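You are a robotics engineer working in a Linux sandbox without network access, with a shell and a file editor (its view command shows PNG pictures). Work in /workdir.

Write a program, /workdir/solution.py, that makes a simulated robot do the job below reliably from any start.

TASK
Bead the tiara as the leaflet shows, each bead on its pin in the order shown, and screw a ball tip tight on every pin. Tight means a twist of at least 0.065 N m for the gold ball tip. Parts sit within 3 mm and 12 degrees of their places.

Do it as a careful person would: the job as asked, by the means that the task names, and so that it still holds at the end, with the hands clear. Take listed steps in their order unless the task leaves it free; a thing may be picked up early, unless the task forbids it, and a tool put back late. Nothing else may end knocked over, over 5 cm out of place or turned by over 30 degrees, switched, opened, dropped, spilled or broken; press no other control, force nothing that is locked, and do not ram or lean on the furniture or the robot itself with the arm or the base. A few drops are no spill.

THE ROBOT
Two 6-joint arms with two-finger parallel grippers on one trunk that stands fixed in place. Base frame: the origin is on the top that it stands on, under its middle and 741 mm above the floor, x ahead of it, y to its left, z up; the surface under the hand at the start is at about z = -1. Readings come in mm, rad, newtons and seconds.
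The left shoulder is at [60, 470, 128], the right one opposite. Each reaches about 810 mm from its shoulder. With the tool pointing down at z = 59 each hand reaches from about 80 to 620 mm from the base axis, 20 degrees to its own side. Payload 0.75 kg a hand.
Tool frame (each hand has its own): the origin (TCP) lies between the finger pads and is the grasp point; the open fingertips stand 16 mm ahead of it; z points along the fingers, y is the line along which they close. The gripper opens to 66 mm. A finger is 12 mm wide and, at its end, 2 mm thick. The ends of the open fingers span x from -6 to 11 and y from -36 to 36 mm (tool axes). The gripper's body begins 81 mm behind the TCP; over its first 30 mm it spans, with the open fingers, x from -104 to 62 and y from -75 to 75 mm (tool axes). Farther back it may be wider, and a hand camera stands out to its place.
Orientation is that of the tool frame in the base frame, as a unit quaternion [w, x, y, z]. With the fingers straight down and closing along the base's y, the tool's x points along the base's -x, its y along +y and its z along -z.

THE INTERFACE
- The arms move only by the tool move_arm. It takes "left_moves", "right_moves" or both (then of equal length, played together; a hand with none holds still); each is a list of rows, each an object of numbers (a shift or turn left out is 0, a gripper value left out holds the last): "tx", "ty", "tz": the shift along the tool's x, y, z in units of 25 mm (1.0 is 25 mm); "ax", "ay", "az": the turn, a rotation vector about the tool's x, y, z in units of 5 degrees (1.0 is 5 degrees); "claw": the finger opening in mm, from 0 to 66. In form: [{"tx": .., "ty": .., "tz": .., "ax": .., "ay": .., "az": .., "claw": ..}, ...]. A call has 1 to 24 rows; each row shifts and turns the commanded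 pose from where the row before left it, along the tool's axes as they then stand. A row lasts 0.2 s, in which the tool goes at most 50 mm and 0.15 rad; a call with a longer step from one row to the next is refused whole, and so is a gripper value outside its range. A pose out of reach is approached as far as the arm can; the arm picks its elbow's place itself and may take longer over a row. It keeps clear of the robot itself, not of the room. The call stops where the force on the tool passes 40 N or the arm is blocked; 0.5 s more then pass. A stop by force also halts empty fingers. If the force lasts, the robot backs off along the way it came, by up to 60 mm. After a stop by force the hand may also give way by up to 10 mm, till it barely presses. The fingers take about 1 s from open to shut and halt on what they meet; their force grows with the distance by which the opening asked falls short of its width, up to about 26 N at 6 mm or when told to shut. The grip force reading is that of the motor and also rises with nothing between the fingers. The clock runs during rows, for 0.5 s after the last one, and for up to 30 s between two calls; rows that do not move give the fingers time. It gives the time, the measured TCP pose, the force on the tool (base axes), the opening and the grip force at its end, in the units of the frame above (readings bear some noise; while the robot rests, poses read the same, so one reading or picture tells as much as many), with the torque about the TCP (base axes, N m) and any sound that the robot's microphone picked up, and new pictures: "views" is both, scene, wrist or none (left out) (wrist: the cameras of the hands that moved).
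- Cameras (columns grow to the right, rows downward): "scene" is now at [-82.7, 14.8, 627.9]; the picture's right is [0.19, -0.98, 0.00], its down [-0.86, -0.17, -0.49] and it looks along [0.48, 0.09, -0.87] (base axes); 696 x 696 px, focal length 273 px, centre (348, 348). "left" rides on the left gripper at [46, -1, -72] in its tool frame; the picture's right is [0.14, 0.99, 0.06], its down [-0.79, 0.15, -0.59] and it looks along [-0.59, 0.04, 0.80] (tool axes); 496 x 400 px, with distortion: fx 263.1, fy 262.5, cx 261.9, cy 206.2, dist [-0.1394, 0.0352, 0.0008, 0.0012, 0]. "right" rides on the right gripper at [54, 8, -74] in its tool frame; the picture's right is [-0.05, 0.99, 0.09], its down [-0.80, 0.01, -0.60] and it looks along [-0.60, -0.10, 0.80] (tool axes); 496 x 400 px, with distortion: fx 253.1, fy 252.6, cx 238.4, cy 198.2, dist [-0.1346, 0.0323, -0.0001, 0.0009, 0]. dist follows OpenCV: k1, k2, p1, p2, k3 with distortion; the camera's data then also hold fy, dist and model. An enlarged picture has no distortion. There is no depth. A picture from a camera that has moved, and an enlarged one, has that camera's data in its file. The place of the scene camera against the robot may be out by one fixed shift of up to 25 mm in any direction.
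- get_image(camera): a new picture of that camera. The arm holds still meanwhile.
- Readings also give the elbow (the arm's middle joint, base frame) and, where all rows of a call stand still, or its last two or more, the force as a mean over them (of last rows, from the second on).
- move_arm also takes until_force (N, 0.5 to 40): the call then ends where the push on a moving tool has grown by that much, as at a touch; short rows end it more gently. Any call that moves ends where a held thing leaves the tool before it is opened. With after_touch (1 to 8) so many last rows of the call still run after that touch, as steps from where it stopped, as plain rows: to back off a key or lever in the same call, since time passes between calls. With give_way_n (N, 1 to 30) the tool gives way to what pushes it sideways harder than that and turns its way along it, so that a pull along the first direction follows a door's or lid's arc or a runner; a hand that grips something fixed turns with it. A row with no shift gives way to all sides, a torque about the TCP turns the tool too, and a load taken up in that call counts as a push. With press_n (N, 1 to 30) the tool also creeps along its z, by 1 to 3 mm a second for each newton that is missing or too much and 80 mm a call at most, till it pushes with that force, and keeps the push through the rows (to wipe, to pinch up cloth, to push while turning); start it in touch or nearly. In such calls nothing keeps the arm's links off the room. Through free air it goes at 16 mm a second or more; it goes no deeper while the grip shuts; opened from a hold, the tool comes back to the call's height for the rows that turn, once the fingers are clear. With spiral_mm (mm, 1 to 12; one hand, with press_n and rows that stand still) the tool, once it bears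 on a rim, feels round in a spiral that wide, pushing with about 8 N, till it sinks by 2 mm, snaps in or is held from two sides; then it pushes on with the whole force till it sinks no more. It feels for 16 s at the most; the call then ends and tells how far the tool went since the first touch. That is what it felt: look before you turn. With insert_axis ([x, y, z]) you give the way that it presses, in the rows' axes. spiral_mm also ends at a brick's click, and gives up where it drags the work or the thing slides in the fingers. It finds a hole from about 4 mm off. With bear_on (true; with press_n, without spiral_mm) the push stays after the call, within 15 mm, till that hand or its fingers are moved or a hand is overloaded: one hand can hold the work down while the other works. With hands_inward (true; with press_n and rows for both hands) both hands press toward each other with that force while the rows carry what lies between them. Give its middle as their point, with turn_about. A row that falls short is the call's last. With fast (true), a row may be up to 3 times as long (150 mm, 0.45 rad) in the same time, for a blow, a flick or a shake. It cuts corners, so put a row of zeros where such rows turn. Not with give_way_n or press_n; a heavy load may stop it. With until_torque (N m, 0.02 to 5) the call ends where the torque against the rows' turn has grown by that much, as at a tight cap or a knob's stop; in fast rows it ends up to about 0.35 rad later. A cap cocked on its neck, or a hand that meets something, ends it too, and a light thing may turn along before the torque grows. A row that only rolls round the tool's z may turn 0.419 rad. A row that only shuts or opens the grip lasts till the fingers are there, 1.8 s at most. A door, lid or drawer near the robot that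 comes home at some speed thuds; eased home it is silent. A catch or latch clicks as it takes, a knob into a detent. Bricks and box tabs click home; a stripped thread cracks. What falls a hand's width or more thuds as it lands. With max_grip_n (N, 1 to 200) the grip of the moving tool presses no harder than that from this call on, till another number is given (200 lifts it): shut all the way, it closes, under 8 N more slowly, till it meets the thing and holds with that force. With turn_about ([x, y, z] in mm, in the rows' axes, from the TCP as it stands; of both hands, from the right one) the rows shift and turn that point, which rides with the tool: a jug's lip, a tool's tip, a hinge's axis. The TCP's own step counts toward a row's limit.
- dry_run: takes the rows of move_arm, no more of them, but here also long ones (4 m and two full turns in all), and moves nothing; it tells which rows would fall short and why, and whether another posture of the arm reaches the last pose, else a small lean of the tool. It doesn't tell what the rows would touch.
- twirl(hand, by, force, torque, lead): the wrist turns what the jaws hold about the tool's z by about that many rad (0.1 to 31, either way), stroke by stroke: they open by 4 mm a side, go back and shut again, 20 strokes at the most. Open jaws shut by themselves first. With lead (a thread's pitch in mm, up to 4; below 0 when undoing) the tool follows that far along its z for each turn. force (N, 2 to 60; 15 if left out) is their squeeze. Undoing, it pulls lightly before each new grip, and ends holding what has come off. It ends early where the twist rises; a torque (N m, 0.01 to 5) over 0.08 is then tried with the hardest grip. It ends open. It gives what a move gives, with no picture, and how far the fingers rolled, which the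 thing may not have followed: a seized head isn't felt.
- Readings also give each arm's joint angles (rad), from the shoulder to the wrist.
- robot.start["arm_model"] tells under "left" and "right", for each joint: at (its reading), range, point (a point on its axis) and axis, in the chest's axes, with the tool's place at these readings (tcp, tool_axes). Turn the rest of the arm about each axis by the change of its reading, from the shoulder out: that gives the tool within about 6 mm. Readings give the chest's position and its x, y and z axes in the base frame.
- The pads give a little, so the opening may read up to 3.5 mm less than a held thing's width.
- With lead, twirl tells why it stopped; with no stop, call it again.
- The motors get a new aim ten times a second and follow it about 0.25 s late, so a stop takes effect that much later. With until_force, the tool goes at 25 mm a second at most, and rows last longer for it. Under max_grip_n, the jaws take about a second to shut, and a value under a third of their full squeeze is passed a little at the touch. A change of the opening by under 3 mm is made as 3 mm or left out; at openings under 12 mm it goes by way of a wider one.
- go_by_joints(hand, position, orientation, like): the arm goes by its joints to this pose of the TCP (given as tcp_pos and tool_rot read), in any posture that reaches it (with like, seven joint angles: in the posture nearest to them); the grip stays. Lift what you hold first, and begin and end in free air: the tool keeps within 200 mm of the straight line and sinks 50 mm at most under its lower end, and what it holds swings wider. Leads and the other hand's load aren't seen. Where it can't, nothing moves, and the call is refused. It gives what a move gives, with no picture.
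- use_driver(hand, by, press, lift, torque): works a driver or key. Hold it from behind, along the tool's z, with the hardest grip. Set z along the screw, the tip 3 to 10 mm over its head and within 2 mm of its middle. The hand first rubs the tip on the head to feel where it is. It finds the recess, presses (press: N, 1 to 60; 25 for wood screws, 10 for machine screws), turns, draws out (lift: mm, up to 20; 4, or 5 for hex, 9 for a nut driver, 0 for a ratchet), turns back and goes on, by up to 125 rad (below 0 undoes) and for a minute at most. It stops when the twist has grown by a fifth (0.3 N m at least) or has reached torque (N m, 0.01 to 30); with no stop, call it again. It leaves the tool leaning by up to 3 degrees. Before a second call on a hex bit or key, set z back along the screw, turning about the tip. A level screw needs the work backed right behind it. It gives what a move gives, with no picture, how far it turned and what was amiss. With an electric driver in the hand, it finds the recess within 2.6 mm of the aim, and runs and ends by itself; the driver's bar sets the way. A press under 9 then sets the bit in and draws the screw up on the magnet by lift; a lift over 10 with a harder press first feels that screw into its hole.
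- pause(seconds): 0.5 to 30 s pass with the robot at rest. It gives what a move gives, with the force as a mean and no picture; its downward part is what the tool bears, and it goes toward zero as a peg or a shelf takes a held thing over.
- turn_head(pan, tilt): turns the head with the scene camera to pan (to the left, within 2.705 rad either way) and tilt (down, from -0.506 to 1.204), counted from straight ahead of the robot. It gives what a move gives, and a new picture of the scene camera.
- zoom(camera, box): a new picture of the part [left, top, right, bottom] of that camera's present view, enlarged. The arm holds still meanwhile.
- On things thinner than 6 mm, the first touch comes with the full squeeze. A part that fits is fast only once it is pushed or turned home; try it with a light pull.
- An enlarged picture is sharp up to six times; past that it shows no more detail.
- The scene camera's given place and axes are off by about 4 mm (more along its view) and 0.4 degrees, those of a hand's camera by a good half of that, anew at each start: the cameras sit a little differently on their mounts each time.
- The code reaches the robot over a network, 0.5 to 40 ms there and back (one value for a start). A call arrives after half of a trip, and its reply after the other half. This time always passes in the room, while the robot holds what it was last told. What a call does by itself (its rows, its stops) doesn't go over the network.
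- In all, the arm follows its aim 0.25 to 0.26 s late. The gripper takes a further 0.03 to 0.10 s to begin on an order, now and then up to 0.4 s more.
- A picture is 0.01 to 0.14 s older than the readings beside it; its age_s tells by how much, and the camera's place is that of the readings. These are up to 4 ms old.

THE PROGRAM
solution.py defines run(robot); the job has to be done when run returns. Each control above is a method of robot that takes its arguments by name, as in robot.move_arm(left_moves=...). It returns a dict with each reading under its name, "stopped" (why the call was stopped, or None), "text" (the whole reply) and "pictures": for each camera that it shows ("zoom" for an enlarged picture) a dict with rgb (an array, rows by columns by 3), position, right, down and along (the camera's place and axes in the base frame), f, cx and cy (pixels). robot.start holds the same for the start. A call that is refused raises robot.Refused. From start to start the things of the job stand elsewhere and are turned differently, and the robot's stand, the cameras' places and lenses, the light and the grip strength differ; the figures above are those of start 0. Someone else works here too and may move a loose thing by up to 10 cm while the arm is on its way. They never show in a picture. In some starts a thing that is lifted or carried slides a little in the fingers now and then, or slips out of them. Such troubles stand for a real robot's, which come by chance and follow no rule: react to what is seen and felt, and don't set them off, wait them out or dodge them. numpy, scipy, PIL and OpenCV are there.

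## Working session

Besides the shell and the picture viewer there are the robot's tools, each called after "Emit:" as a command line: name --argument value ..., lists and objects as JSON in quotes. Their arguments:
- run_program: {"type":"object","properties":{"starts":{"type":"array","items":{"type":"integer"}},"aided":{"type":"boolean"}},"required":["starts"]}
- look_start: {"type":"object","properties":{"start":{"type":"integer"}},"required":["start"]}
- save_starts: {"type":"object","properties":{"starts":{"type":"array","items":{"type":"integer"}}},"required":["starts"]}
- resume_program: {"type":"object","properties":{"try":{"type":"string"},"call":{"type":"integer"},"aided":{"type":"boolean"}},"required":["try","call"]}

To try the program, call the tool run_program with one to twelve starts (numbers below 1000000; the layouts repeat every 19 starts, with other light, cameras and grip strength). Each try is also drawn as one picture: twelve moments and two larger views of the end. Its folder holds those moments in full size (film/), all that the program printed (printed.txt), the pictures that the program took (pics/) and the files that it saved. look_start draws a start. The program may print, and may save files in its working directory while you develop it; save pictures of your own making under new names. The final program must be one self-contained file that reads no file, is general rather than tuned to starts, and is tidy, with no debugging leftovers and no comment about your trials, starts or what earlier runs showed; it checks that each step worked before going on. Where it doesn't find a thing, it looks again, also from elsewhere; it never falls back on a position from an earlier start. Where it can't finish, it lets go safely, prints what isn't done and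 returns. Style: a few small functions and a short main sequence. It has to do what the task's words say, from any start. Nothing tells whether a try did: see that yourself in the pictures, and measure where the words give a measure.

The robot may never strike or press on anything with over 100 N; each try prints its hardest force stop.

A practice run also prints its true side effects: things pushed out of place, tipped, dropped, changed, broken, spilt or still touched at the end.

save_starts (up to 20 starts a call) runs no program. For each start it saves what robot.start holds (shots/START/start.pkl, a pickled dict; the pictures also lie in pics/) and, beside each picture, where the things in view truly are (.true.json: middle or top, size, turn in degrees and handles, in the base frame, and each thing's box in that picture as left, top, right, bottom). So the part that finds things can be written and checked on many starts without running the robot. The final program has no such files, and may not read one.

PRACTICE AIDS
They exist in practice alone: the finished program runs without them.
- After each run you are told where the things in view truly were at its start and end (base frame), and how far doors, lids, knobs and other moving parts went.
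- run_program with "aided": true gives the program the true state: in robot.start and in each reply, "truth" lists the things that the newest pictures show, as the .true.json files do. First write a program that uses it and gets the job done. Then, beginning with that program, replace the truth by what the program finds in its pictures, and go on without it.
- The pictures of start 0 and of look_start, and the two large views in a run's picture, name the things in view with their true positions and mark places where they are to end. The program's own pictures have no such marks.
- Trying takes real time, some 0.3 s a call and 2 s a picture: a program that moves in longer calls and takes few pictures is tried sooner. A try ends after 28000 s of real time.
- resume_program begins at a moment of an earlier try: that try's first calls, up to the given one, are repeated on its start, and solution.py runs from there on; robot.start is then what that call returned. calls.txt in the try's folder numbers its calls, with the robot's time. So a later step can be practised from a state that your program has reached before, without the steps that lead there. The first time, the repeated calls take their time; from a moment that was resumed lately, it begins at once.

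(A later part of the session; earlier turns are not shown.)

```bash
cd /workdir && cat src/d_arm.py src/e_bench.py
```

```text
# ---------------------------------------------------------------- the arms

SIX = [0, 1, 3, 4, 5, 6]  # which of the seven readings belong to real joints
PARK = {"left": (170, 390, 170), "right": (192, -445, 170)}
WAYPOINTS = np.array([(230, 200, 170), (130, 200, 170), (200, 280, 70)])


class Chain:
    """Kinematics of one arm whose joints read short by the given offsets."""

    def __init__(self, start, side, offsets=0.0):
        model, chest = start["arm_model"][side], UP * start["chest position"][2]
        self.at, self.limits = np.array(model["at"])[SIX] - offsets, np.array(model["range"])[SIX]
        self.points, self.axes = np.array(model["point"])[SIX] + chest, unit(np.array(model["axis"])[SIX])
        self.tool = Pose(model["tcp"] + chest, turn(rotvec(np.array(model["tool_axes"]).T)))
        self.shoulder, self.sense = self.points[1], np.sign(self.axes[5] @ self.tool.axis)

    def forward(self, q):
        """The tool's pose and its Jacobian."""
        R, shift, axes, points = np.eye(3), np.zeros(3), [], []
        for axis, point, change in zip(self.axes, self.points, q - self.at):
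            axes.append(R @ axis)
            points.append(R @ point + shift)
            R = R @ turn(axis * change)
            shift = points[-1] - R @ point
        tool, axes = Pose(shift, R) * self.tool, np.array(axes)
        return tool, np.vstack([np.cross(axes, tool.p - np.array(points)).T, axes.T])

    def pose(self, q):
        return self.forward(q)[0]

    def elbow(self, q):
        swing, lean = (turn(axis * change) for axis, change in zip(self.axes[:2], q - self.at))
        return self.shoulder + swing @ lean @ (self.points[2] - self.shoulder)

    def inverse(self, goal, spare=0.0):
        """Joint angles for a pose of the tool, or None where it is not reached with so many rad to spare."""
        wrist, home = goal.p - goal.axis * length(self.tool.p - self.points[4]) - self.shoulder, self.points[4] - self.shoulder
        if not 200 < length(wrist) < 600:
            return None
        swing = (np.arctan2(wrist[1], wrist[0]) - np.arctan2(home[1], home[0])) * self.axes[0, 2]
        q = np.array([self.at[0] + swing, 0.2, 1.4, 0.0, 1.5, 0.0])
        between = self.pose(q).R.T @ goal.R
        q[5] = np.arctan2(between[1, 0] - between[0, 1], between[0, 0] + between[1, 1]) * self.sense
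        for _ in range(25):
            tool, J = self.forward(q)
            step = np.linalg.solve(J, np.r_[goal.p - tool.p, rotvec(goal.R @ tool.R.T)])
            q += step * min(1, 0.4 / (abs(step).max() + 1e-12))
            if abs(step).max() < 1e-4:
                q[5] = (q[5] + np.pi) % (2 * np.pi) - np.pi
                room = min(*q - self.limits[:, 0], *self.limits[:, 1] - q, q[2] - 0.48, 1.73 - abs(q[3]), q[4] - 0.27)
                return q if room > 0.05 + spare else None
        return None


class Arm:
    """One arm with its hand and camera; it moves along joint paths and allows for the joints' friction."""

    def __init__(self, robot, side):
        self.robot, self.side, self.lens = robot, side, robot.start["pictures"][side]
        self.nominal = self.chain = Chain(robot.start, side)
        self.read(robot.start)
        self.aim, self.eye, self.eye_share = self.q, self.tool.inverse() * camera_of(self.lens), 0.6
        self.held, self.grey, outward = None, np.zeros(2), [1, 1 if side == "left" else -1, 1]
        self.park, *self.waypoints = (self.nominal.inverse(Pose(point, pointing_down(0))) for point in [PARK[side], *WAYPOINTS * outward])

    @property
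    def tool(self):
        return self.chain.pose(self.q)

    def cloud(self, opening, laden=False):
        """Points on the hand in the tool's axes, and the margin that each needs."""
        fingers, across = Fingers(opening), np.linspace(0, 1, 3)[:, None, None]
        sections = np.array([fingers.cut(z) for z in range(15, -40, -5)])
        sections = (sections[:, :2].reshape(-1, 3) * across + sections[:, 2:].reshape(-1, 3) * (1 - across)).reshape(-1, 3)
        points = np.vstack([*fingers.both(sections), *fingers.both(block((-24, 32), (4, 28), (-36, -62), spacing=20)),
                            block((-24, 27), (-76, 76), (-64, -100), spacing=20), block((-104, -45), (-25, 25), (-86, -145), spacing=26),
                            self.eye(block((-14, 14), (-14, 14), (-28, 2), spacing=16)), block((-36, 36), (-36, 36), (-115, -235), spacing=40)])
        if laden and self.held:
            points = np.vstack([points, self.held.pose(self.held.kind.solid[::4])])
        return points, 0.5 + 0.07 * np.maximum(15 - points[:, 2], 0)

    def raised(self, q, rise):
        """Joint angles with the hand higher by that much: straight up, or else swung up at the shoulder."""
        tool, J = self.chain.forward(q)
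        above = self.chain.inverse(tool.moved(UP * rise))
        if above is not None and abs(above - q).max() < 1.2:
            return above
        return q + np.eye(6)[1] * rise * np.sign(J[2, 1]) / max(abs(J[2, 1]), 250)

    def read(self, reply):
        """Take the joint angles that agree best with all readings of a reply."""
        q = np.array(reply[self.side + "_joint angles"])[SIX]
        tool, J = self.nominal.forward(q)
        axes = Rotation.from_quat(np.roll(reply[self.side + "_tool_rot"], -1)).as_matrix()
        weight = 1 / np.repeat([0.15, 0.001], 3)
        miss = np.r_[reply[self.side + "_tcp_pos"] - tool.p, rotvec(axes @ tool.R.T)] * weight
        self.q = q + np.linalg.lstsq(np.vstack([J * weight[:, None], np.eye(6) / 0.0006]), np.r_[miss, np.zeros(6)], rcond=None)[0]
        self.opening, self.reply = reply[self.side + "_gripper_width"], reply

    def slack(self, q):
        """By how much the command has to lead each joint: its sag and its friction."""
        reach = length((self.nominal.pose(q).p - self.nominal.shoulder)[:2])
        return np.array([0, 15 - 0.062 * reach, 0, 0, 0, 0]) / 1e3, np.array([1.2, 2.5 + 0.023 * reach, 6.5, 3.5, 2.5, 2]) / 1e3

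    def rows(self, a, b, speed):
        """Rows of move_arm that take the command from joint angles a to b."""
        for count in range(1, 200):
            poses = [self.nominal.pose(q) for q in np.linspace(a, b, count + 1)]
            steps = [before.inverse() * after for before, after in zip(poses, poses[1:])]
            steps = np.array([np.r_[step.p / 25, np.degrees(rotvec(step.R)) / 5] for step in steps])
            if length(steps[:, :3]).max() * 25 < speed * 0.2 and length(steps[:, 3:]).max() < 1.6:
                break
        return [dict(zip(("tx", "ty", "tz", "ax", "ay", "az"), step.tolist())) for step in steps]

    def play(self, rows, **options):
        """Run rows; tells whether a twist that was asked for ended them."""
        for i in range(0, len(rows), 24):
            self.read(self.robot.move_arm(**{self.side + "_moves": rows[i:i + 24]}, **options))
            if self.reply["stopped"]:
                self.aim = self.q
                if "torque grew" not in self.reply["stopped"]:
                    raise Setback(f"the {self.side} arm was {self.reply['stopped']}")
                return True
        return False

    def follow(self, path, speed=200, opening=None, touching=False):
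        """Move through a list of joint angles; the fingers go to the given opening meanwhile."""
        before = last = self.q
        lag, rows = self.aim - self.q, []
        for goal in path:
            sag, friction = self.slack(goal)
            way = np.where(abs(goal - last) > 8e-4, np.sign(goal - last), 0)
            lag = np.where(way != 0, sag + way * friction, lag)
            for aim, pace in [(last + lag, 200)] * (speed < 100) + [(goal + lag, speed)]:
                rows, self.aim = rows + self.rows(self.aim, aim, pace), aim
            before, last = last, goal
        if opening is not None:
            rows[0]["claw"] = float(opening)
        self.play(rows + [{}])
        if not touching:
            likely = np.where((self.q - before) * way > 0.003, lag, np.clip(self.aim - self.q, sag - friction, sag + friction))
            self.aim = self.aim + (self.q + likely - self.aim) * (0.5 if speed < 100 else 0.9)

    def glide(self, goal, speed=50, **options):
        """Move the tool straight to a pose nearby."""
        now = self.tool
        twist, count = rotvec(goal.R @ now.R.T), 1 + int(length(goal.p - now.p) / 40)
        path = [self.chain.inverse(now.moved((goal.p - now.p) * t, twist * t)) for t in np.arange(1, count + 1) / count]
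        if any(q is None or abs(q[5] - self.q[5]) > np.pi for q in path):
            raise Setback(f"a pose is out of the {self.side} arm's reach")
        self.follow(path, speed, **options)

    def rise(self, height):
        self.glide(self.tool.moved(UP * height))

    def roll(self, by, **options):
        """Turn the hand about the tool's z; tells how far it got and whether the twist stopped it."""
        count, before = 1 + int(abs(by) / 0.28), self.q[5]
        self.aim = self.aim + np.eye(6)[5] * by * self.chain.sense
        stopped = self.play([{"az": float(np.degrees(by / count) / 5)}] * count, **options)
        return (self.q[5] - before) * self.chain.sense, stopped

    def grip(self, opening):
        self.play([{"claw": float(opening)}])

    def look(self, point, radius):
        """A view of what lies round a point, with the fingers marked as hiding."""
        view = enlarge(self.robot, self.side, self.lens, self.tool * self.eye, point, radius)
        view.hide(self.tool(solid) for solid in Fingers(self.opening).solids())
        return view


# ---------------------------------------------------------------- the bench and ways through it

HOVER = 22
SPARE = 0.08
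SPINS = np.array([turn(UP * np.radians(spin)) for spin in range(0, 360, 15)])


class Bench:
    """What stands on the table, and where a hand may go among it."""

    PEGS = np.array(list(product((-101, -41, 19), (-236, -181, -126, 126, 181, 236), [4])))
    CLIPS = np.array([-68 * level(131), -68 * level(-131)]) + UP * 19
    MOUNTS = np.array([[0, 0, 50, 56]] + [[60, y, top, radius] for y in (470, -470) for top, radius in ((170, 75), (120, 112))])

    def __init__(self):
        self.tiara, self.leaflet, self.loose = Tiara(), Leaflet(), []
        self.kit, self.home, self.shunned = self.tiara.pose, self.tiara.pose, []

    @property
    def board(self):
        """The board lies as the kit was found, and slides along with the tiara."""
        return Pose([*self.tiara.pose.p[:2], self.kit.p[2]], self.kit.R)

    def slabs(self, points):
        """For table, board, disc and band: how far points lie outside each, and how far above it."""
        x, y, z = np.moveaxis(self.board.inverse()(points) / self.tiara.size, -1, 0)
        r = np.hypot(x, y)
        outside = [r * 0 - 1e3, np.maximum(abs(x + 23.5) - 120.5, abs(y) - 282), r - 66, np.maximum(abs(r - 68) - 2.5, x - 48)]
        return np.array(outside) * self.tiara.size, np.array([z + 11.5, z, z - 12, z - 15]) * self.tiara.size

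    def floor(self, point):
        """The point under a point on which a thing would come to rest."""
        outside, above = self.slabs(point)
        return point - UP * above[:3][outside[:3] < 0].min()

    def is_open(self, point):
        """Whether a loose part can lie at a point: not in the band, its clips or a fixture, nor on the robot's own mounts."""
        taken = min(self.slabs(point)[0][3], *length(self.board(self.CLIPS * self.tiara.size) - point) - 7, self.fixtures(point[None]).min()) < 4
        return point[0] > -20 and not taken and (length(self.MOUNTS[:, :2] - point[:2]) > 0.9 * self.MOUNTS[:, 3]).all()

    def columns(self, but):
        """Top middle and radius of each upright round obstacle."""
        tiara, size = self.tiara, self.tiara.size
        found = [[*top, 1.5] for top in self.board(self.PEGS * size)] + [[*top, 9] for top in self.board(self.CLIPS * size)]
        found += [[*part.pose.p + UP * part.kind.reach, part.kind.reach + 1] for part in self.loose if part is not but]
        for pin in tiara.pins:
            found += [[*tiara.pose(pin.foot * size), 5]] + [[*tiara.end(pin), 4]] * (pin is not but)
            found += [[*tiara.seat(pin, i) + UP * kind.height * 0.4, kind.radius] for i, kind in enumerate(pin.stack) if pin is not but]
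        return np.vstack([found, self.MOUNTS])

    def clearings(self, arms, but):
        """Level spots, clear of other things, that both hands can reach; the roomiest first."""
        columns, found = self.columns(but), []
        for point in product(range(110, 420, 20), range(-120, 121, 20), [0]):
            spot = self.floor(np.array(point, float))
            ground = [self.floor(spot + 14 * level(a))[2] for a in range(0, 360, 45)]
            room = min((length(columns[:, :2] - spot[:2]) - columns[:, 3]).min(), self.gaps(spot[None] + UP * 20, columns)[4, 0] - 70)
            reached = all(length(spot + UP * 240 - arm.chain.shoulder) < 585 for arm in arms)
            if reached and room > 22 and np.ptp(ground) < 1 and self.slabs(spot)[0][3] > 14:
                found.append((min(room, 45) + 0.5 * spot[2] - 0.05 * length(spot - self.tiara.pose.p), spot))
        return [spot for _, spot in sorted(found, key=lambda item: -item[0])]

    def fixtures(self, points):
        """The distance of points from the walls, from the wall lamp and from the things at the table's left end."""
        x, y, z = self.home.inverse()(points).T
        lamp = length(np.c_[np.minimum(x - 222, 0), y - 354, z - 238]) - 75
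        return np.array([np.minimum(y + 675, 365 - x), lamp, np.maximum(550 - y, z - 75)])

    def gaps(self, points, columns):
        """The distance of each point from each obstacle."""
        outside, above = self.slabs(points)
        x, y, z = self.leaflet.pose.inverse()(points).T
        card = np.maximum.reduce([(z * Leaflet.lean - x) * 0.86 - 4, abs(y) - Leaflet.half_width - 4, z - Leaflet.height - 4])
        pole = np.hypot(points[:, 0] + 0.13 * points[:, 2], points[:, 1]) - 42
        near = columns[length(columns[:, :2] - points[:, :2].mean(0)) < 220 + columns[:, 3]]
        beside = np.hypot(points[:, 0] - near[:, :1], points[:, 1] - near[:, 1:2]) - near[:, 3:]
        return np.vstack([np.maximum(outside, above), card, self.fixtures(points), pole, np.maximum(beside, points[:, 2] - near[:, 2:3])])

    def room(self, arm, pose):
        cloud, margin = arm.cloud(arm.opening)
        return (self.gaps(pose(cloud), self.columns(None)) - margin).min()

    def stances(self, arm, site, tilt, point, opening, but=None, rise=HOVER, leeway=0):
        """Cost and pose of each way to have a site at a point of the tool, tilted against the site's axis; best first."""
        poses = [Pose(site.p - R @ point, R) for R in site.R @ SPINS @ pointing_down(0, tilt) if R[2, 2] < -0.45 and abs(R[2, 1]) < 0.3]
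        poses = [pose for pose in poses if not any(length(pose.p - bad.p) < 6 and length(rotvec(pose.R @ bad.R.T)) < 0.15 for bad in self.shunned)]
        if not poses:
            return []
        (cloud, margin), columns, found = arm.cloud(opening), self.columns(but), []
        sight = np.linspace(point, arm.eye.p, 16)[1:]
        for pose in poses:
            gaps = (self.gaps(pose(cloud), columns) - margin).min(1)
            q = arm.chain.inverse(pose, SPARE) if gaps.min() > -leeway else None
            if q is not None and arm.chain.inverse(pose.moved(UP * rise), SPARE) is not None:
                strain = 0.1 * q[5] ** 2 + 0.3 * q[3] ** 2 + 3 * np.exp(-3 * q[2]) + 10 * abs(pose.R[2, 1])
                hidden = max(6 - self.gaps(pose(sight), columns).min(), 0)
                found.append((3 * np.exp(-gaps / 5).sum() + 10 * max(-gaps.min(), 0) + strain + hidden, pose))
        return sorted(found, key=first)

    def shortfall(self, arm, path):
        """By how much hand or elbow come too near to anything along a list of joint angles; more room is asked far from both ends."""
        (cloud, margin), columns = arm.cloud(arm.opening, laden=True), self.columns(None)
        steps = [q for a, b in zip(path, path[1:]) for q in np.linspace(a, b, 2 + int(abs(b - a).max() / 0.03))]
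        hands = [arm.chain.pose(q)(cloud) for q in steps]
        gaps = np.array([(self.gaps(hand, columns) - margin).min() for hand in hands])
        out, back = (0.2 * np.array([length(hand - hands[end]).mean() for hand in hands]) + min(gaps[end], 2) - 2 for end in (0, -1))
        elbow = self.fixtures(np.array([arm.chain.elbow(q) for q in steps])).min(0)
        return max((np.minimum(np.minimum(out, back), 10) - gaps).max(), min(elbow[0], 90) - elbow.min())

    def route(self, arm, goal):
        """Joint angles that lead to a goal, as low over the table as is safe; or None."""
        plain = product([[]] + [[q] for q in arm.waypoints], sorted(product((0, 25, 55, 100, 160), repeat=2), key=sum))
        picks, tried = np.random.default_rng(0).integers(3, size=(25, 6)), []
        for via, rises in [*plain, *(([np.choose(pick, [arm.q, q, goal])], (0, 55)) for pick in picks for q in arm.waypoints)]:
            path = [arm.raised(arm.q, rises[0]), *via, arm.raised(goal, rises[1]), goal]
            tried.append((self.shortfall(arm, [arm.q] + path), path))
            if tried[-1][0] <= 0:
                break
        shortfall, path = min(tried, key=first)
        return path if shortfall < 8 else None
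```

```bash
cd /workdir && cat src/f_cell.py src/g_pick.py
```

```text
# ---------------------------------------------------------------- finding things and getting the arms true

class Cell:
    """The robot at its bench."""

    def __init__(self, robot):
        self.robot, self.bench, self.arms = robot, Bench(), [Arm(robot, side) for side in ("left", "right")]
        self.tiara, self.lens, self.head, self.grey = self.bench.tiara, None, None, np.zeros(2)

    def travel(self, arm, goal, opening=None):
        """Take an arm through free air to the given joint angles."""
        for _ in range(2):
            path = self.bench.route(arm, goal)
            if path is None:
                raise Setback(f"there is no free way for the {arm.side} arm")
            arm.follow(path, opening=opening)
            if abs(arm.q - goal).max() < 0.06:
                return
        raise Setback(f"the {arm.side} arm falls short of its goal")

    def park(self, arms):
        for arm in arms:
            if abs(arm.q - arm.park).max() > 0.06:
                self.travel(arm, arm.park)

    def can_go(self, arm, pose):
        goal = arm.chain.inverse(pose)
        return goal is not None and self.bench.route(arm, goal) is not None

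    def go(self, arm, pose, opening=None):
        """Take a tool to a pose in free air, with the other arm out of the way."""
        goal = arm.chain.inverse(pose)
        if goal is None:
            raise Setback(f"a pose is out of the {arm.side} arm's reach")
        self.park(other for other in self.arms if other is not arm)
        self.travel(arm, goal, opening)

    def gets_to(self, arm, pose, opening=None):
        """Go to a pose that can be done without; tells whether that worked."""
        try:
            self.go(arm, pose, opening)
        except Setback:
            return False
        return True

    def overlook(self, point, radius):
        return enlarge(self.robot, "scene", self.lens, self.head, np.array(point, float), radius)

    def find_kit(self):
        """Find tiara and leaflet from the head; gives the view that shows them."""
        for pan in (0.0, 0.4, -0.4):
            self.lens = self.robot.turn_head(pan=pan, tilt=1.1)["pictures"]["scene"]
            self.head = camera_of(self.lens)
            view, tiara = self.overlook([400, 300 * pan, 60], 380), self.tiara
            starts = [view.align(tiara, Pose([290, 300 * pan, z]), 180) for z in (-40, 5, 50)]
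            pose, share = best(view.fit(tiara, view.align(tiara, start.moved(0, UP * yaw), 12), [4, 4, 3, 2, 2], [20, 20, 20, 0.005, 0.005, 0.05])
                               for start in starts for yaw in (-0.2, -0.1, 0, 0.1, 0.2))
            if share > 0.55:
                self.grey = tiara.grey(view, pose)
                self.bench.home = self.bench.kit = tiara.pose = Pose(view.at_height(view.project(pose.p), 5), pose.R)
                self.find_leaflet(view)
                return view
        raise Setback("the tiara is not seen")

    def find_leaflet(self, view):
        leaflet, near = self.bench.leaflet, self.tiara.pose * Pose([150, -10, -9])
        starts = [view.align(leaflet, near.moved(UP * z, UP * yaw), 90) for z in (-15, 15) for yaw in (-0.12, -0.04, 0.04, 0.12)]
        pose, share = best(view.fit(leaflet, start, [12, 8, 6, 4, 3, 2], [30, 30, 15, 0.005, 0.01, 0.1]) for start in starts)
        leaflet.pose = Pose(view.at_height(view.project(pose.p), near.p[2]), pose.R) if share > 0.55 else near * Pose([-40, 0, 0])

    def true_eye(self, arm):
        """Find where a hand's camera sits from the sight of its open fingers, unless they have been seen well already."""
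        if arm.eye_share < 0.8:
            view, fingers = enlarge(self.robot, arm.side, arm.lens, arm.eye, np.array([3.0, 0, 0]), 45), Fingers(arm.opening)
            starts = [view.align(fingers, Pose(arm.eye.axis * depth), 8, arm.eye.R.T[:2]) for depth in range(-12, 13, 3)]
            pose, share = best(view.fit(fingers, start, [8, 8, 6, 4, 3, 2], [5, 5, 5, 0.001, 0.001, 0.001]) for start in starts)
            if share > arm.eye_share:
                arm.eye, arm.eye_share = pose.inverse() * arm.eye, share

    def sight_tiara(self, arm, doubt):
        """The tiara's pose per unit of size in the axes of a hand's camera, or None; doubt is in mm."""
        tiara = self.tiara
        view = arm.look(tiara.pose([-15, 0, 20]), 100 + doubt)
        starts = [view.align(tiara, tiara.pose.moved(UP * z * doubt), 10 + 1.5 * doubt) for z in (-0.5, 0, 0.5)]
        pose, share = best(view.fit(tiara, view.align(tiara, start.moved(0, UP * yaw * (doubt + 20)), 6), [6, 6, 4, 4, 3, 2, 2], [15] * 3 + [0.06] * 3)
                           for start in starts for yaw in (-0.002, 0, 0.002))
        if share > 0.55:
            arm.grey, seen = tiara.grey(view, pose), view.camera.inverse() * pose
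            return Pose(seen.p / tiara.size, seen.R)

    def solve(self, sightings, near):
        """Find the tiara's pose and size and each joint's offset, so that all sightings agree."""
        def unpack(x):
            return Pose(x[:3], turn(UP * x[3])), x[4], dict(zip(self.arms, x[5:].reshape(2, 6)))

        def misses(x):
            pose, size, offsets = unpack(x)
            told = [arm.nominal.pose(q + offsets[arm]) * arm.eye * Pose(seen.p * size, seen.R) for arm, q, seen in sightings]
            return np.r_[(x - prior) / doubt, np.ravel([np.r_[(t([-30, 0, 20]) - pose([-30, 0, 20])) / 0.6, rotvec(t.R @ pose.R.T) / 0.006] for t in told])]

        prior = np.r_[near.p, rotvec(near.R)[2], 1, np.zeros(12)]
        doubt = np.r_[25, 25, 10, 0.015, 0.05, np.radians([0.8, 0.8, 0.8, 3, 2, 5] * 2)]
        rough = least_squares(misses, prior, x_scale=doubt, loss="soft_l1", f_scale=2, max_nfev=30)
        self.tiara.pose, self.tiara.size, offsets = unpack(least_squares(misses, rough.x, x_scale=doubt, loss="cauchy", f_scale=3, max_nfev=15).x)
        self.bench.home = self.bench.kit = self.tiara.pose
        for arm in self.arms:
            arm.chain = Chain(self.robot.start, arm.side, offsets[arm])

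    def viewpoints(self, arm):
        """Poses from which a hand sees the tiara, each as unlike the earlier ones as can be."""
        poses = []
        for gap, lean, tilt, yaw in product((190, 140), (0, -0.35, 0.35), (0, -15, 15, -30, 30), range(0, 360, 30)):
            R = pointing_down(yaw, tilt) @ turn([lean, 0, 0])
            poses.append(Pose(self.tiara.pose([-15, 0, 20]) - R @ [-25, 0, gap], R))
        poses = [(pose, arm.chain.inverse(pose.moved(pose.axis * -10), SPARE)) for pose in poses if self.bench.room(arm, pose) > 25]
        poses = [(pose, q * [3, 3, 3, 1, 1, 0.5]) for pose, q in poses if q is not None and abs(q[5]) < 2.6]
        apart = np.full(len(poses), np.inf)
        for _ in range(min(len(poses), 14)):
            pose, q = poses[apart.argmax()]
            apart = np.minimum(apart, [length(other - q) for _, other in poses])
            yield pose

    def calibrate(self):
        """Look at the tiara from many sides with both hands, to learn where the hands truly are."""
        sightings, near = [], self.tiara.pose
        for arm in self.arms:
            count = 0
            self.true_eye(arm)
            for pose in self.viewpoints(arm):
                if count < 8 and self.gets_to(arm, pose):
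                    self.true_eye(arm)
                    seen = self.sight_tiara(arm, 40 / (1 + 2 * count))
                    if seen:
                        sightings, count = sightings + [(arm, arm.q, seen)], count + 1
                        self.solve(sightings, near)
            if count < 4:
                raise Setback(f"the {arm.side} hand does not see the tiara well enough")

    def get_ready(self):
        """Find the kit, true up hands and head on the tiara, and find the loose parts."""
        for arm in self.arms:
            arm.follow([arm.park], opening=66)
        view = self.find_kit()
        self.calibrate()
        self.true_head(view)
        self.survey()

    def true_head(self, view):
        tiara = self.tiara
        starts = [view.align(tiara, tiara.pose.moved(view.camera.axis * depth), 40) for depth in (-25, 0, 25)]
        pose, _ = best(view.fit(tiara, start, [4, 4, 3, 2, 2], [20, 20, 20, 0.003, 0.003, 0.01]) for start in starts)
        view.camera = self.head = self.head.moved(tiara.pose.p - pose.p)
        self.find_leaflet(view)
        self.kinds = {name: Kind(name, tiara.size) for name in KINDS}

    def parts_in(self, view, point, grey, kinds, expected=False):
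        """Strength, pixel and likely place of each loose part that a view shows."""
        view.hide([self.bench.leaflet.pose(self.bench.leaflet.solid), *self.tiara.worn()])
        for kind in kinds:
            for strength, pixel in kind.spots(view, point, grey, expected):
                above = view.at_height(pixel, self.tiara.pose.p[2] + kind.radius)
                place = view.at_height(pixel, self.bench.floor(above)[2] + kind.radius)
                if self.bench.is_open(place):
                    yield strength, pixel, Part(kind, place)

    def check_tiara(self):
        """See from the head whether the tiara has been moved, and follow it if so."""
        tiara, view = self.tiara, self.overlook(self.tiara.pose.p, 200)
        starts = [tiara.pose] + [view.align(tiara, tiara.pose.moved(0, UP * yaw), 120) for yaw in (-0.3, -0.15, 0, 0.15, 0.3)]
        pose, share = best(view.fit(tiara, view.align(tiara, start, 8), [4, 4, 3, 2, 2], [20, 20, 0.1, 0.002, 0.002, 0.1]) for start in starts)
        if share < 0.42:
            raise Setback("the tiara is not seen standing on its board")
        if share > 0.55 and length(pose.p - tiara.pose.p) > 5:
            self.bench.kit = tiara.pose = pose

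    def survey(self):
        """Find the loose parts from the head."""
        self.park(self.arms)
        self.check_tiara()
        found = []
        for point in product((110, 360), (-280, 10, 300), [0]):
            found += self.parts_in(self.overlook(point, 165), np.array(point), self.grey, self.kinds.values())
        self.bench.loose = []
        for _, _, part in sorted(found, key=lambda seen: -seen[0]):
            if all(length(part.pose.p - other.pose.p) > 11 for other in self.bench.loose):
                self.bench.loose.append(part)


# ---------------------------------------------------------------- picking up and setting down

SCREW_GRIP = np.array([1.0, 0, 9.3])
LEANS = {0: 8, 8: 10, 16: 13, None: 30}  # the cost of setting a part down at each lean (degrees), or just as it lay


class Held(Part):
    """A part as it sits in the fingers of a tool that takes it at a pose: they centre it, and square it if they can."""

    def __init__(self, part, tool):
        inside = tool.inverse() * part.pose
        axis = inside.axis * (-1 if part.kind.is_bead and inside.axis[2] > 0 else 1)
        super().__init__(part.kind, inside.p * [1, 0, 1])
        self.crosswise, self.tilt_as_taken = abs(axis[1]) > 0.35, tilt_of(tool.R[2])
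        self.pose.R = inside.R if self.crosswise else pointing_down(0, tilt_of(axis)).T


def pinch(part, slant):
    """Where the middle of a part is to sit in the axes of a tool that is so many degrees off the vertical."""
    below = (part.kind.depth(part.pose.axis) - 2 - 4 * np.sin(np.radians(slant))) / np.cos(np.radians(min(slant, 70)))
    return np.array([3.3 if part.kind.is_bead or slant > 3 else SCREW_GRIP[0], 0, np.clip(15 - below, 9, 12)])


def span(kind):
    """The opening with which the fingers come and go."""
    return 2 * kind.radius + 9


def tilt_of(axis):
    """The tilt in degrees that a tool needs to have an axis, given in its own axes, upright."""
    return np.degrees(np.arctan2(axis[0], -axis[2]))


def watch(cell, arm, part):
    """Take a close view of a loose part and learn from it; tells whether it is there."""
    view, at = arm.look(part.pose.p, 30), part.pose.p
    pixels = [pixel for _, pixel, other in cell.parts_in(view, at, arm.grey, [part.kind], expected=True) if length(other.pose.p - at) < 25]
    if part.kind.colour_shows(view, view.project(at), view.px_per_mm(at), arm.grey, expected=True):
        pixels.append(view.project(at))
    return part.learn(view, pixels)


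def lookouts(cell, point, gap, subject):
    """The handier arm that can look at a point from a gap beyond its fingers, with cost and pose of each way to do it."""
    for arm in sorted(cell.arms, key=lambda arm: length(arm.chain.shoulder - point) - 60 * (abs(arm.q - arm.park).max() > 0.06)):
        ways = [(cost + abs(tilt + 15) / 15, pose) for tilt in (-30, -15, 0, 38)
                for cost, pose in cell.bench.stances(arm, Pose(point), tilt, np.array([3.3, 0, gap]), 45, subject, rise=0)]
        if ways:
            return arm, sorted(ways, key=first)
    return None, []


def circle(cell, point, subject, count, gap=68):
    """Take a hand to so many lookouts on different sides of a point, one after the other."""
    (arm, ways), rays = lookouts(cell, point, gap, subject), []
    ways = [(cost, pose, unit(point - pose(arm.eye.p))) for cost, pose in ways]
    while ways and len(rays) < count:
        ways.sort(key=lambda way: way[0] + sum(15 * max(0.8 - angle(way[2], other), 0) for other in rays))
        _, pose, ray = ways.pop(0)
        if cell.gets_to(arm, pose, 45):
            rays.append(ray)
            yield arm


def inspect(cell, part):
    """Look at a part from several sides, till it is clear how it lies; tells whether it is there."""
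    part.sightings, part.likeness, misses = [], 0.0, 0
    for arm in circle(cell, part.pose.p, part, 5):
        misses += not watch(cell, arm, part)
        if len(part.sightings) > 1 and part.likeness > 0.52 and part.lead > 0.2 or misses > 1 + len(part.sightings):
            break
    return len(part.sightings) > 1 and part.likeness > 0.52


def suspects(cell, kind, near):
    """Parts of a kind: those known, those that the head sees anew, their look-alikes, then those that the hands' cameras find."""
    for again in (False, True):
        if again:
            cell.survey()
        yield from sorted((part for part in cell.bench.loose if part.kind is kind), key=lambda part: length(part.pose.p - near))
    for part in [part for part in cell.bench.loose if part.kind.tint == kind.tint]:
        part.kind = kind
        yield part
    for point in sorted(product(range(50, 540, 120), range(-420, 421, 120), [0]), key=lambda point: length(point - cell.tiara.pose.p)):
        point = cell.bench.floor(np.array(point, float))
        for arm in circle(cell, point, None, 1, gap=150):
            for strength, _, part in list(cell.parts_in(arm.look(point, 105), point, arm.grey, [kind], expected=True)):
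                if strength > 0.3 and all(length(part.pose.p - other.pose.p) > 12 for other in cell.bench.loose):
                    cell.bench.loose.append(part)
                    yield part


def locate(cell, kind, near):
    """A loose part of a kind, with its pose known from close by."""
    for part in suspects(cell, kind, near):
        if not inspect(cell, part):
            cell.bench.loose.remove(part)
            continue
        part.kind = max((alike for alike in cell.kinds.values() if alike.tint == kind.tint), key=lambda alike: part.poll(alike)[1].max())
        if part.kind is kind:
            return part
    raise Setback(f"no {kind.name} is found")


def holds(cell, part, tilts, slack=9, leeway=0):
    """Cost, arm, pose and opening of ways to take a part so that its axis has one of the tilts against the tool."""
    kind, opening = part.kind, 2 * part.kind.radius + slack
    sites = [part.pose] + [Pose(part.pose.p, standing(-part.pose.axis))] * kind.is_bead
    for arm, site, tilt in product(cell.arms, sites, tilts):
        point = pinch(part, abs(abs(tilt) - np.degrees(angle(site.axis, UP))))
        for cost, pose in cell.bench.stances(arm, site, tilt, point, opening, part, leeway=leeway)[:1]:
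            yield cost + abs(tilt) / 15, arm, pose, opening


def crosswise_holds(cell, part, slack, leeway):
    """The same for taking a lying part by its ends, or askew."""
    opening = 2 * part.kind.reach + slack + 1
    for arm, tilt in product(cell.arms, (0, 12, -12, 24, -24, 36, -36)):
        for cost, pose in cell.bench.stances(arm, Pose(part.pose.p), tilt, pinch(part, abs(tilt)), opening, part, leeway=leeway):
            along = abs(pose.R[:, 1] @ part.pose.axis)
            if along > 0.4:
                yield cost + abs(tilt) / 15 + 20 * (1 - along), arm, pose, opening


def take(cell, arm, part, pose, opening):
    """Pick a part up with the tool at about the given pose; tells whether it lay as planned and was taken."""
    planned, kind = part.pose, part.kind
    cell.go(arm, pose.moved(UP * HOVER), opening)
    if not watch(cell, arm, part) or length(part.pose.p - planned.p) > 10:
        raise Setback(f"the {kind.name} is not where it was seen")
    agreement = part.pose.axis @ planned.axis
    if (abs(agreement) if kind.is_bead else agreement) < np.cos(0.17) or length(part.pose.p - planned.p) > 4:
        return False
    pose = pose.moved(part.pose.p - planned.p)
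    arm.glide(pose.moved(UP * 9))
    arm.glide(pose, touching=True)
    arm.grip(0)
    arm.held = Held(part, arm.tool)
    cell.bench.loose.remove(part)
    arm.rise(HOVER)
    check_hold(arm)
    return True


def check_hold(arm):
    kind = arm.held.kind
    if arm.opening < 2 * kind.radius - 5:
        arm.held = None
        raise Setback(f"the {kind.name} is not in the fingers")


def follow_held(arm, view):
    """Bring the pose of the held part in the fingers up to date, and mark it as hiding."""
    check_hold(arm)
    kind, tool = arm.held.kind, arm.tool
    now, doubts = tool * arm.held.pose, ([1, 0.7, 1.5], 0.06 if kind.is_bead else 0.01)
    pose, share = best(kind.fit(view, start, *doubts) for start in (now, view.align(kind, now, 5, np.array([UP, tool.R[:, 1] * 0.2]))))
    fits = [(pose, share + 0.2)] + [kind.fit(view, pose.moved(0, tool.R[:, 1] * slip), *doubts) for slip in (-0.45, -0.22, 0.22, 0.45)]
    pose, share = best((pose, share + 0.3 * kind.marks_show(view, pose)) for pose, share in fits)
    if share > 0.5:
        arm.held.pose = tool.inverse() * pose
    view.hide([(tool * arm.held.pose)(kind.solid * 1.05)])


def headroom(held, R):
    """How high the middle of a held part is when it, or a fingertip before it, comes to the floor."""
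    return UP * max(held.kind.depth(R @ held.pose.axis), 1 - ((Fingers.END - held.pose.p) @ R[2]).min())


def placing(cell, arm, held, lean, spots, handy=True):
    """A pose of the tool that has a held part at a lean on one of the spots, handy for the next grip; or None."""
    if held.crosswise and lean is not None:
        return None
    tilt = held.tilt_as_taken if lean is None else tilt_of(held.pose.axis) - np.sign(held.pose.axis[0]) * lean
    middle = headroom(held, pointing_down(0, tilt))
    for spot in spots:
        for _, pose in cell.bench.stances(arm, Pose(spot + middle), tilt, held.pose.p, 2 * held.kind.reach + 9, held):
            lying = Part(held.kind, spot + middle)
            lying.pose.R = standing(pose.R @ held.pose.axis)
            if lean is not None or not handy or lying.pose.axis[2] < -0.7 or any(holds(cell, lying, (0, 54, -54, 66, -66))):
                return pose


def set_down(cell, arm):
    """Set the held part down where both hands can reach it, upright if that can be done."""
    part, spots = arm.held, cell.bench.clearings(cell.arms, None)
    poses = (placing(cell, arm, part, lean, spots, handy) for handy in (True, False) for lean in LEANS)
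    pose = next(filter(None, poses), None)
    if pose is None:
        raise Setback(f"there is no place to set the {part.kind.name} down")
    cell.go(arm, pose.moved(UP * HOVER))
    follow_held(arm, arm.look(arm.tool(part.pose.p), 25))
    middle = pose(part.pose.p)
    pose = pose.moved(cell.bench.floor(middle) + headroom(part, pose.R) - middle)
    arm.glide(pose.moved(UP * 7))
    arm.glide(pose, touching=True)
    arm.grip(arm.opening + 10)
    arm.held = None
    cell.bench.loose.append(Part(part.kind, arm.tool(part.pose.p)))
    arm.rise(HOVER)
```

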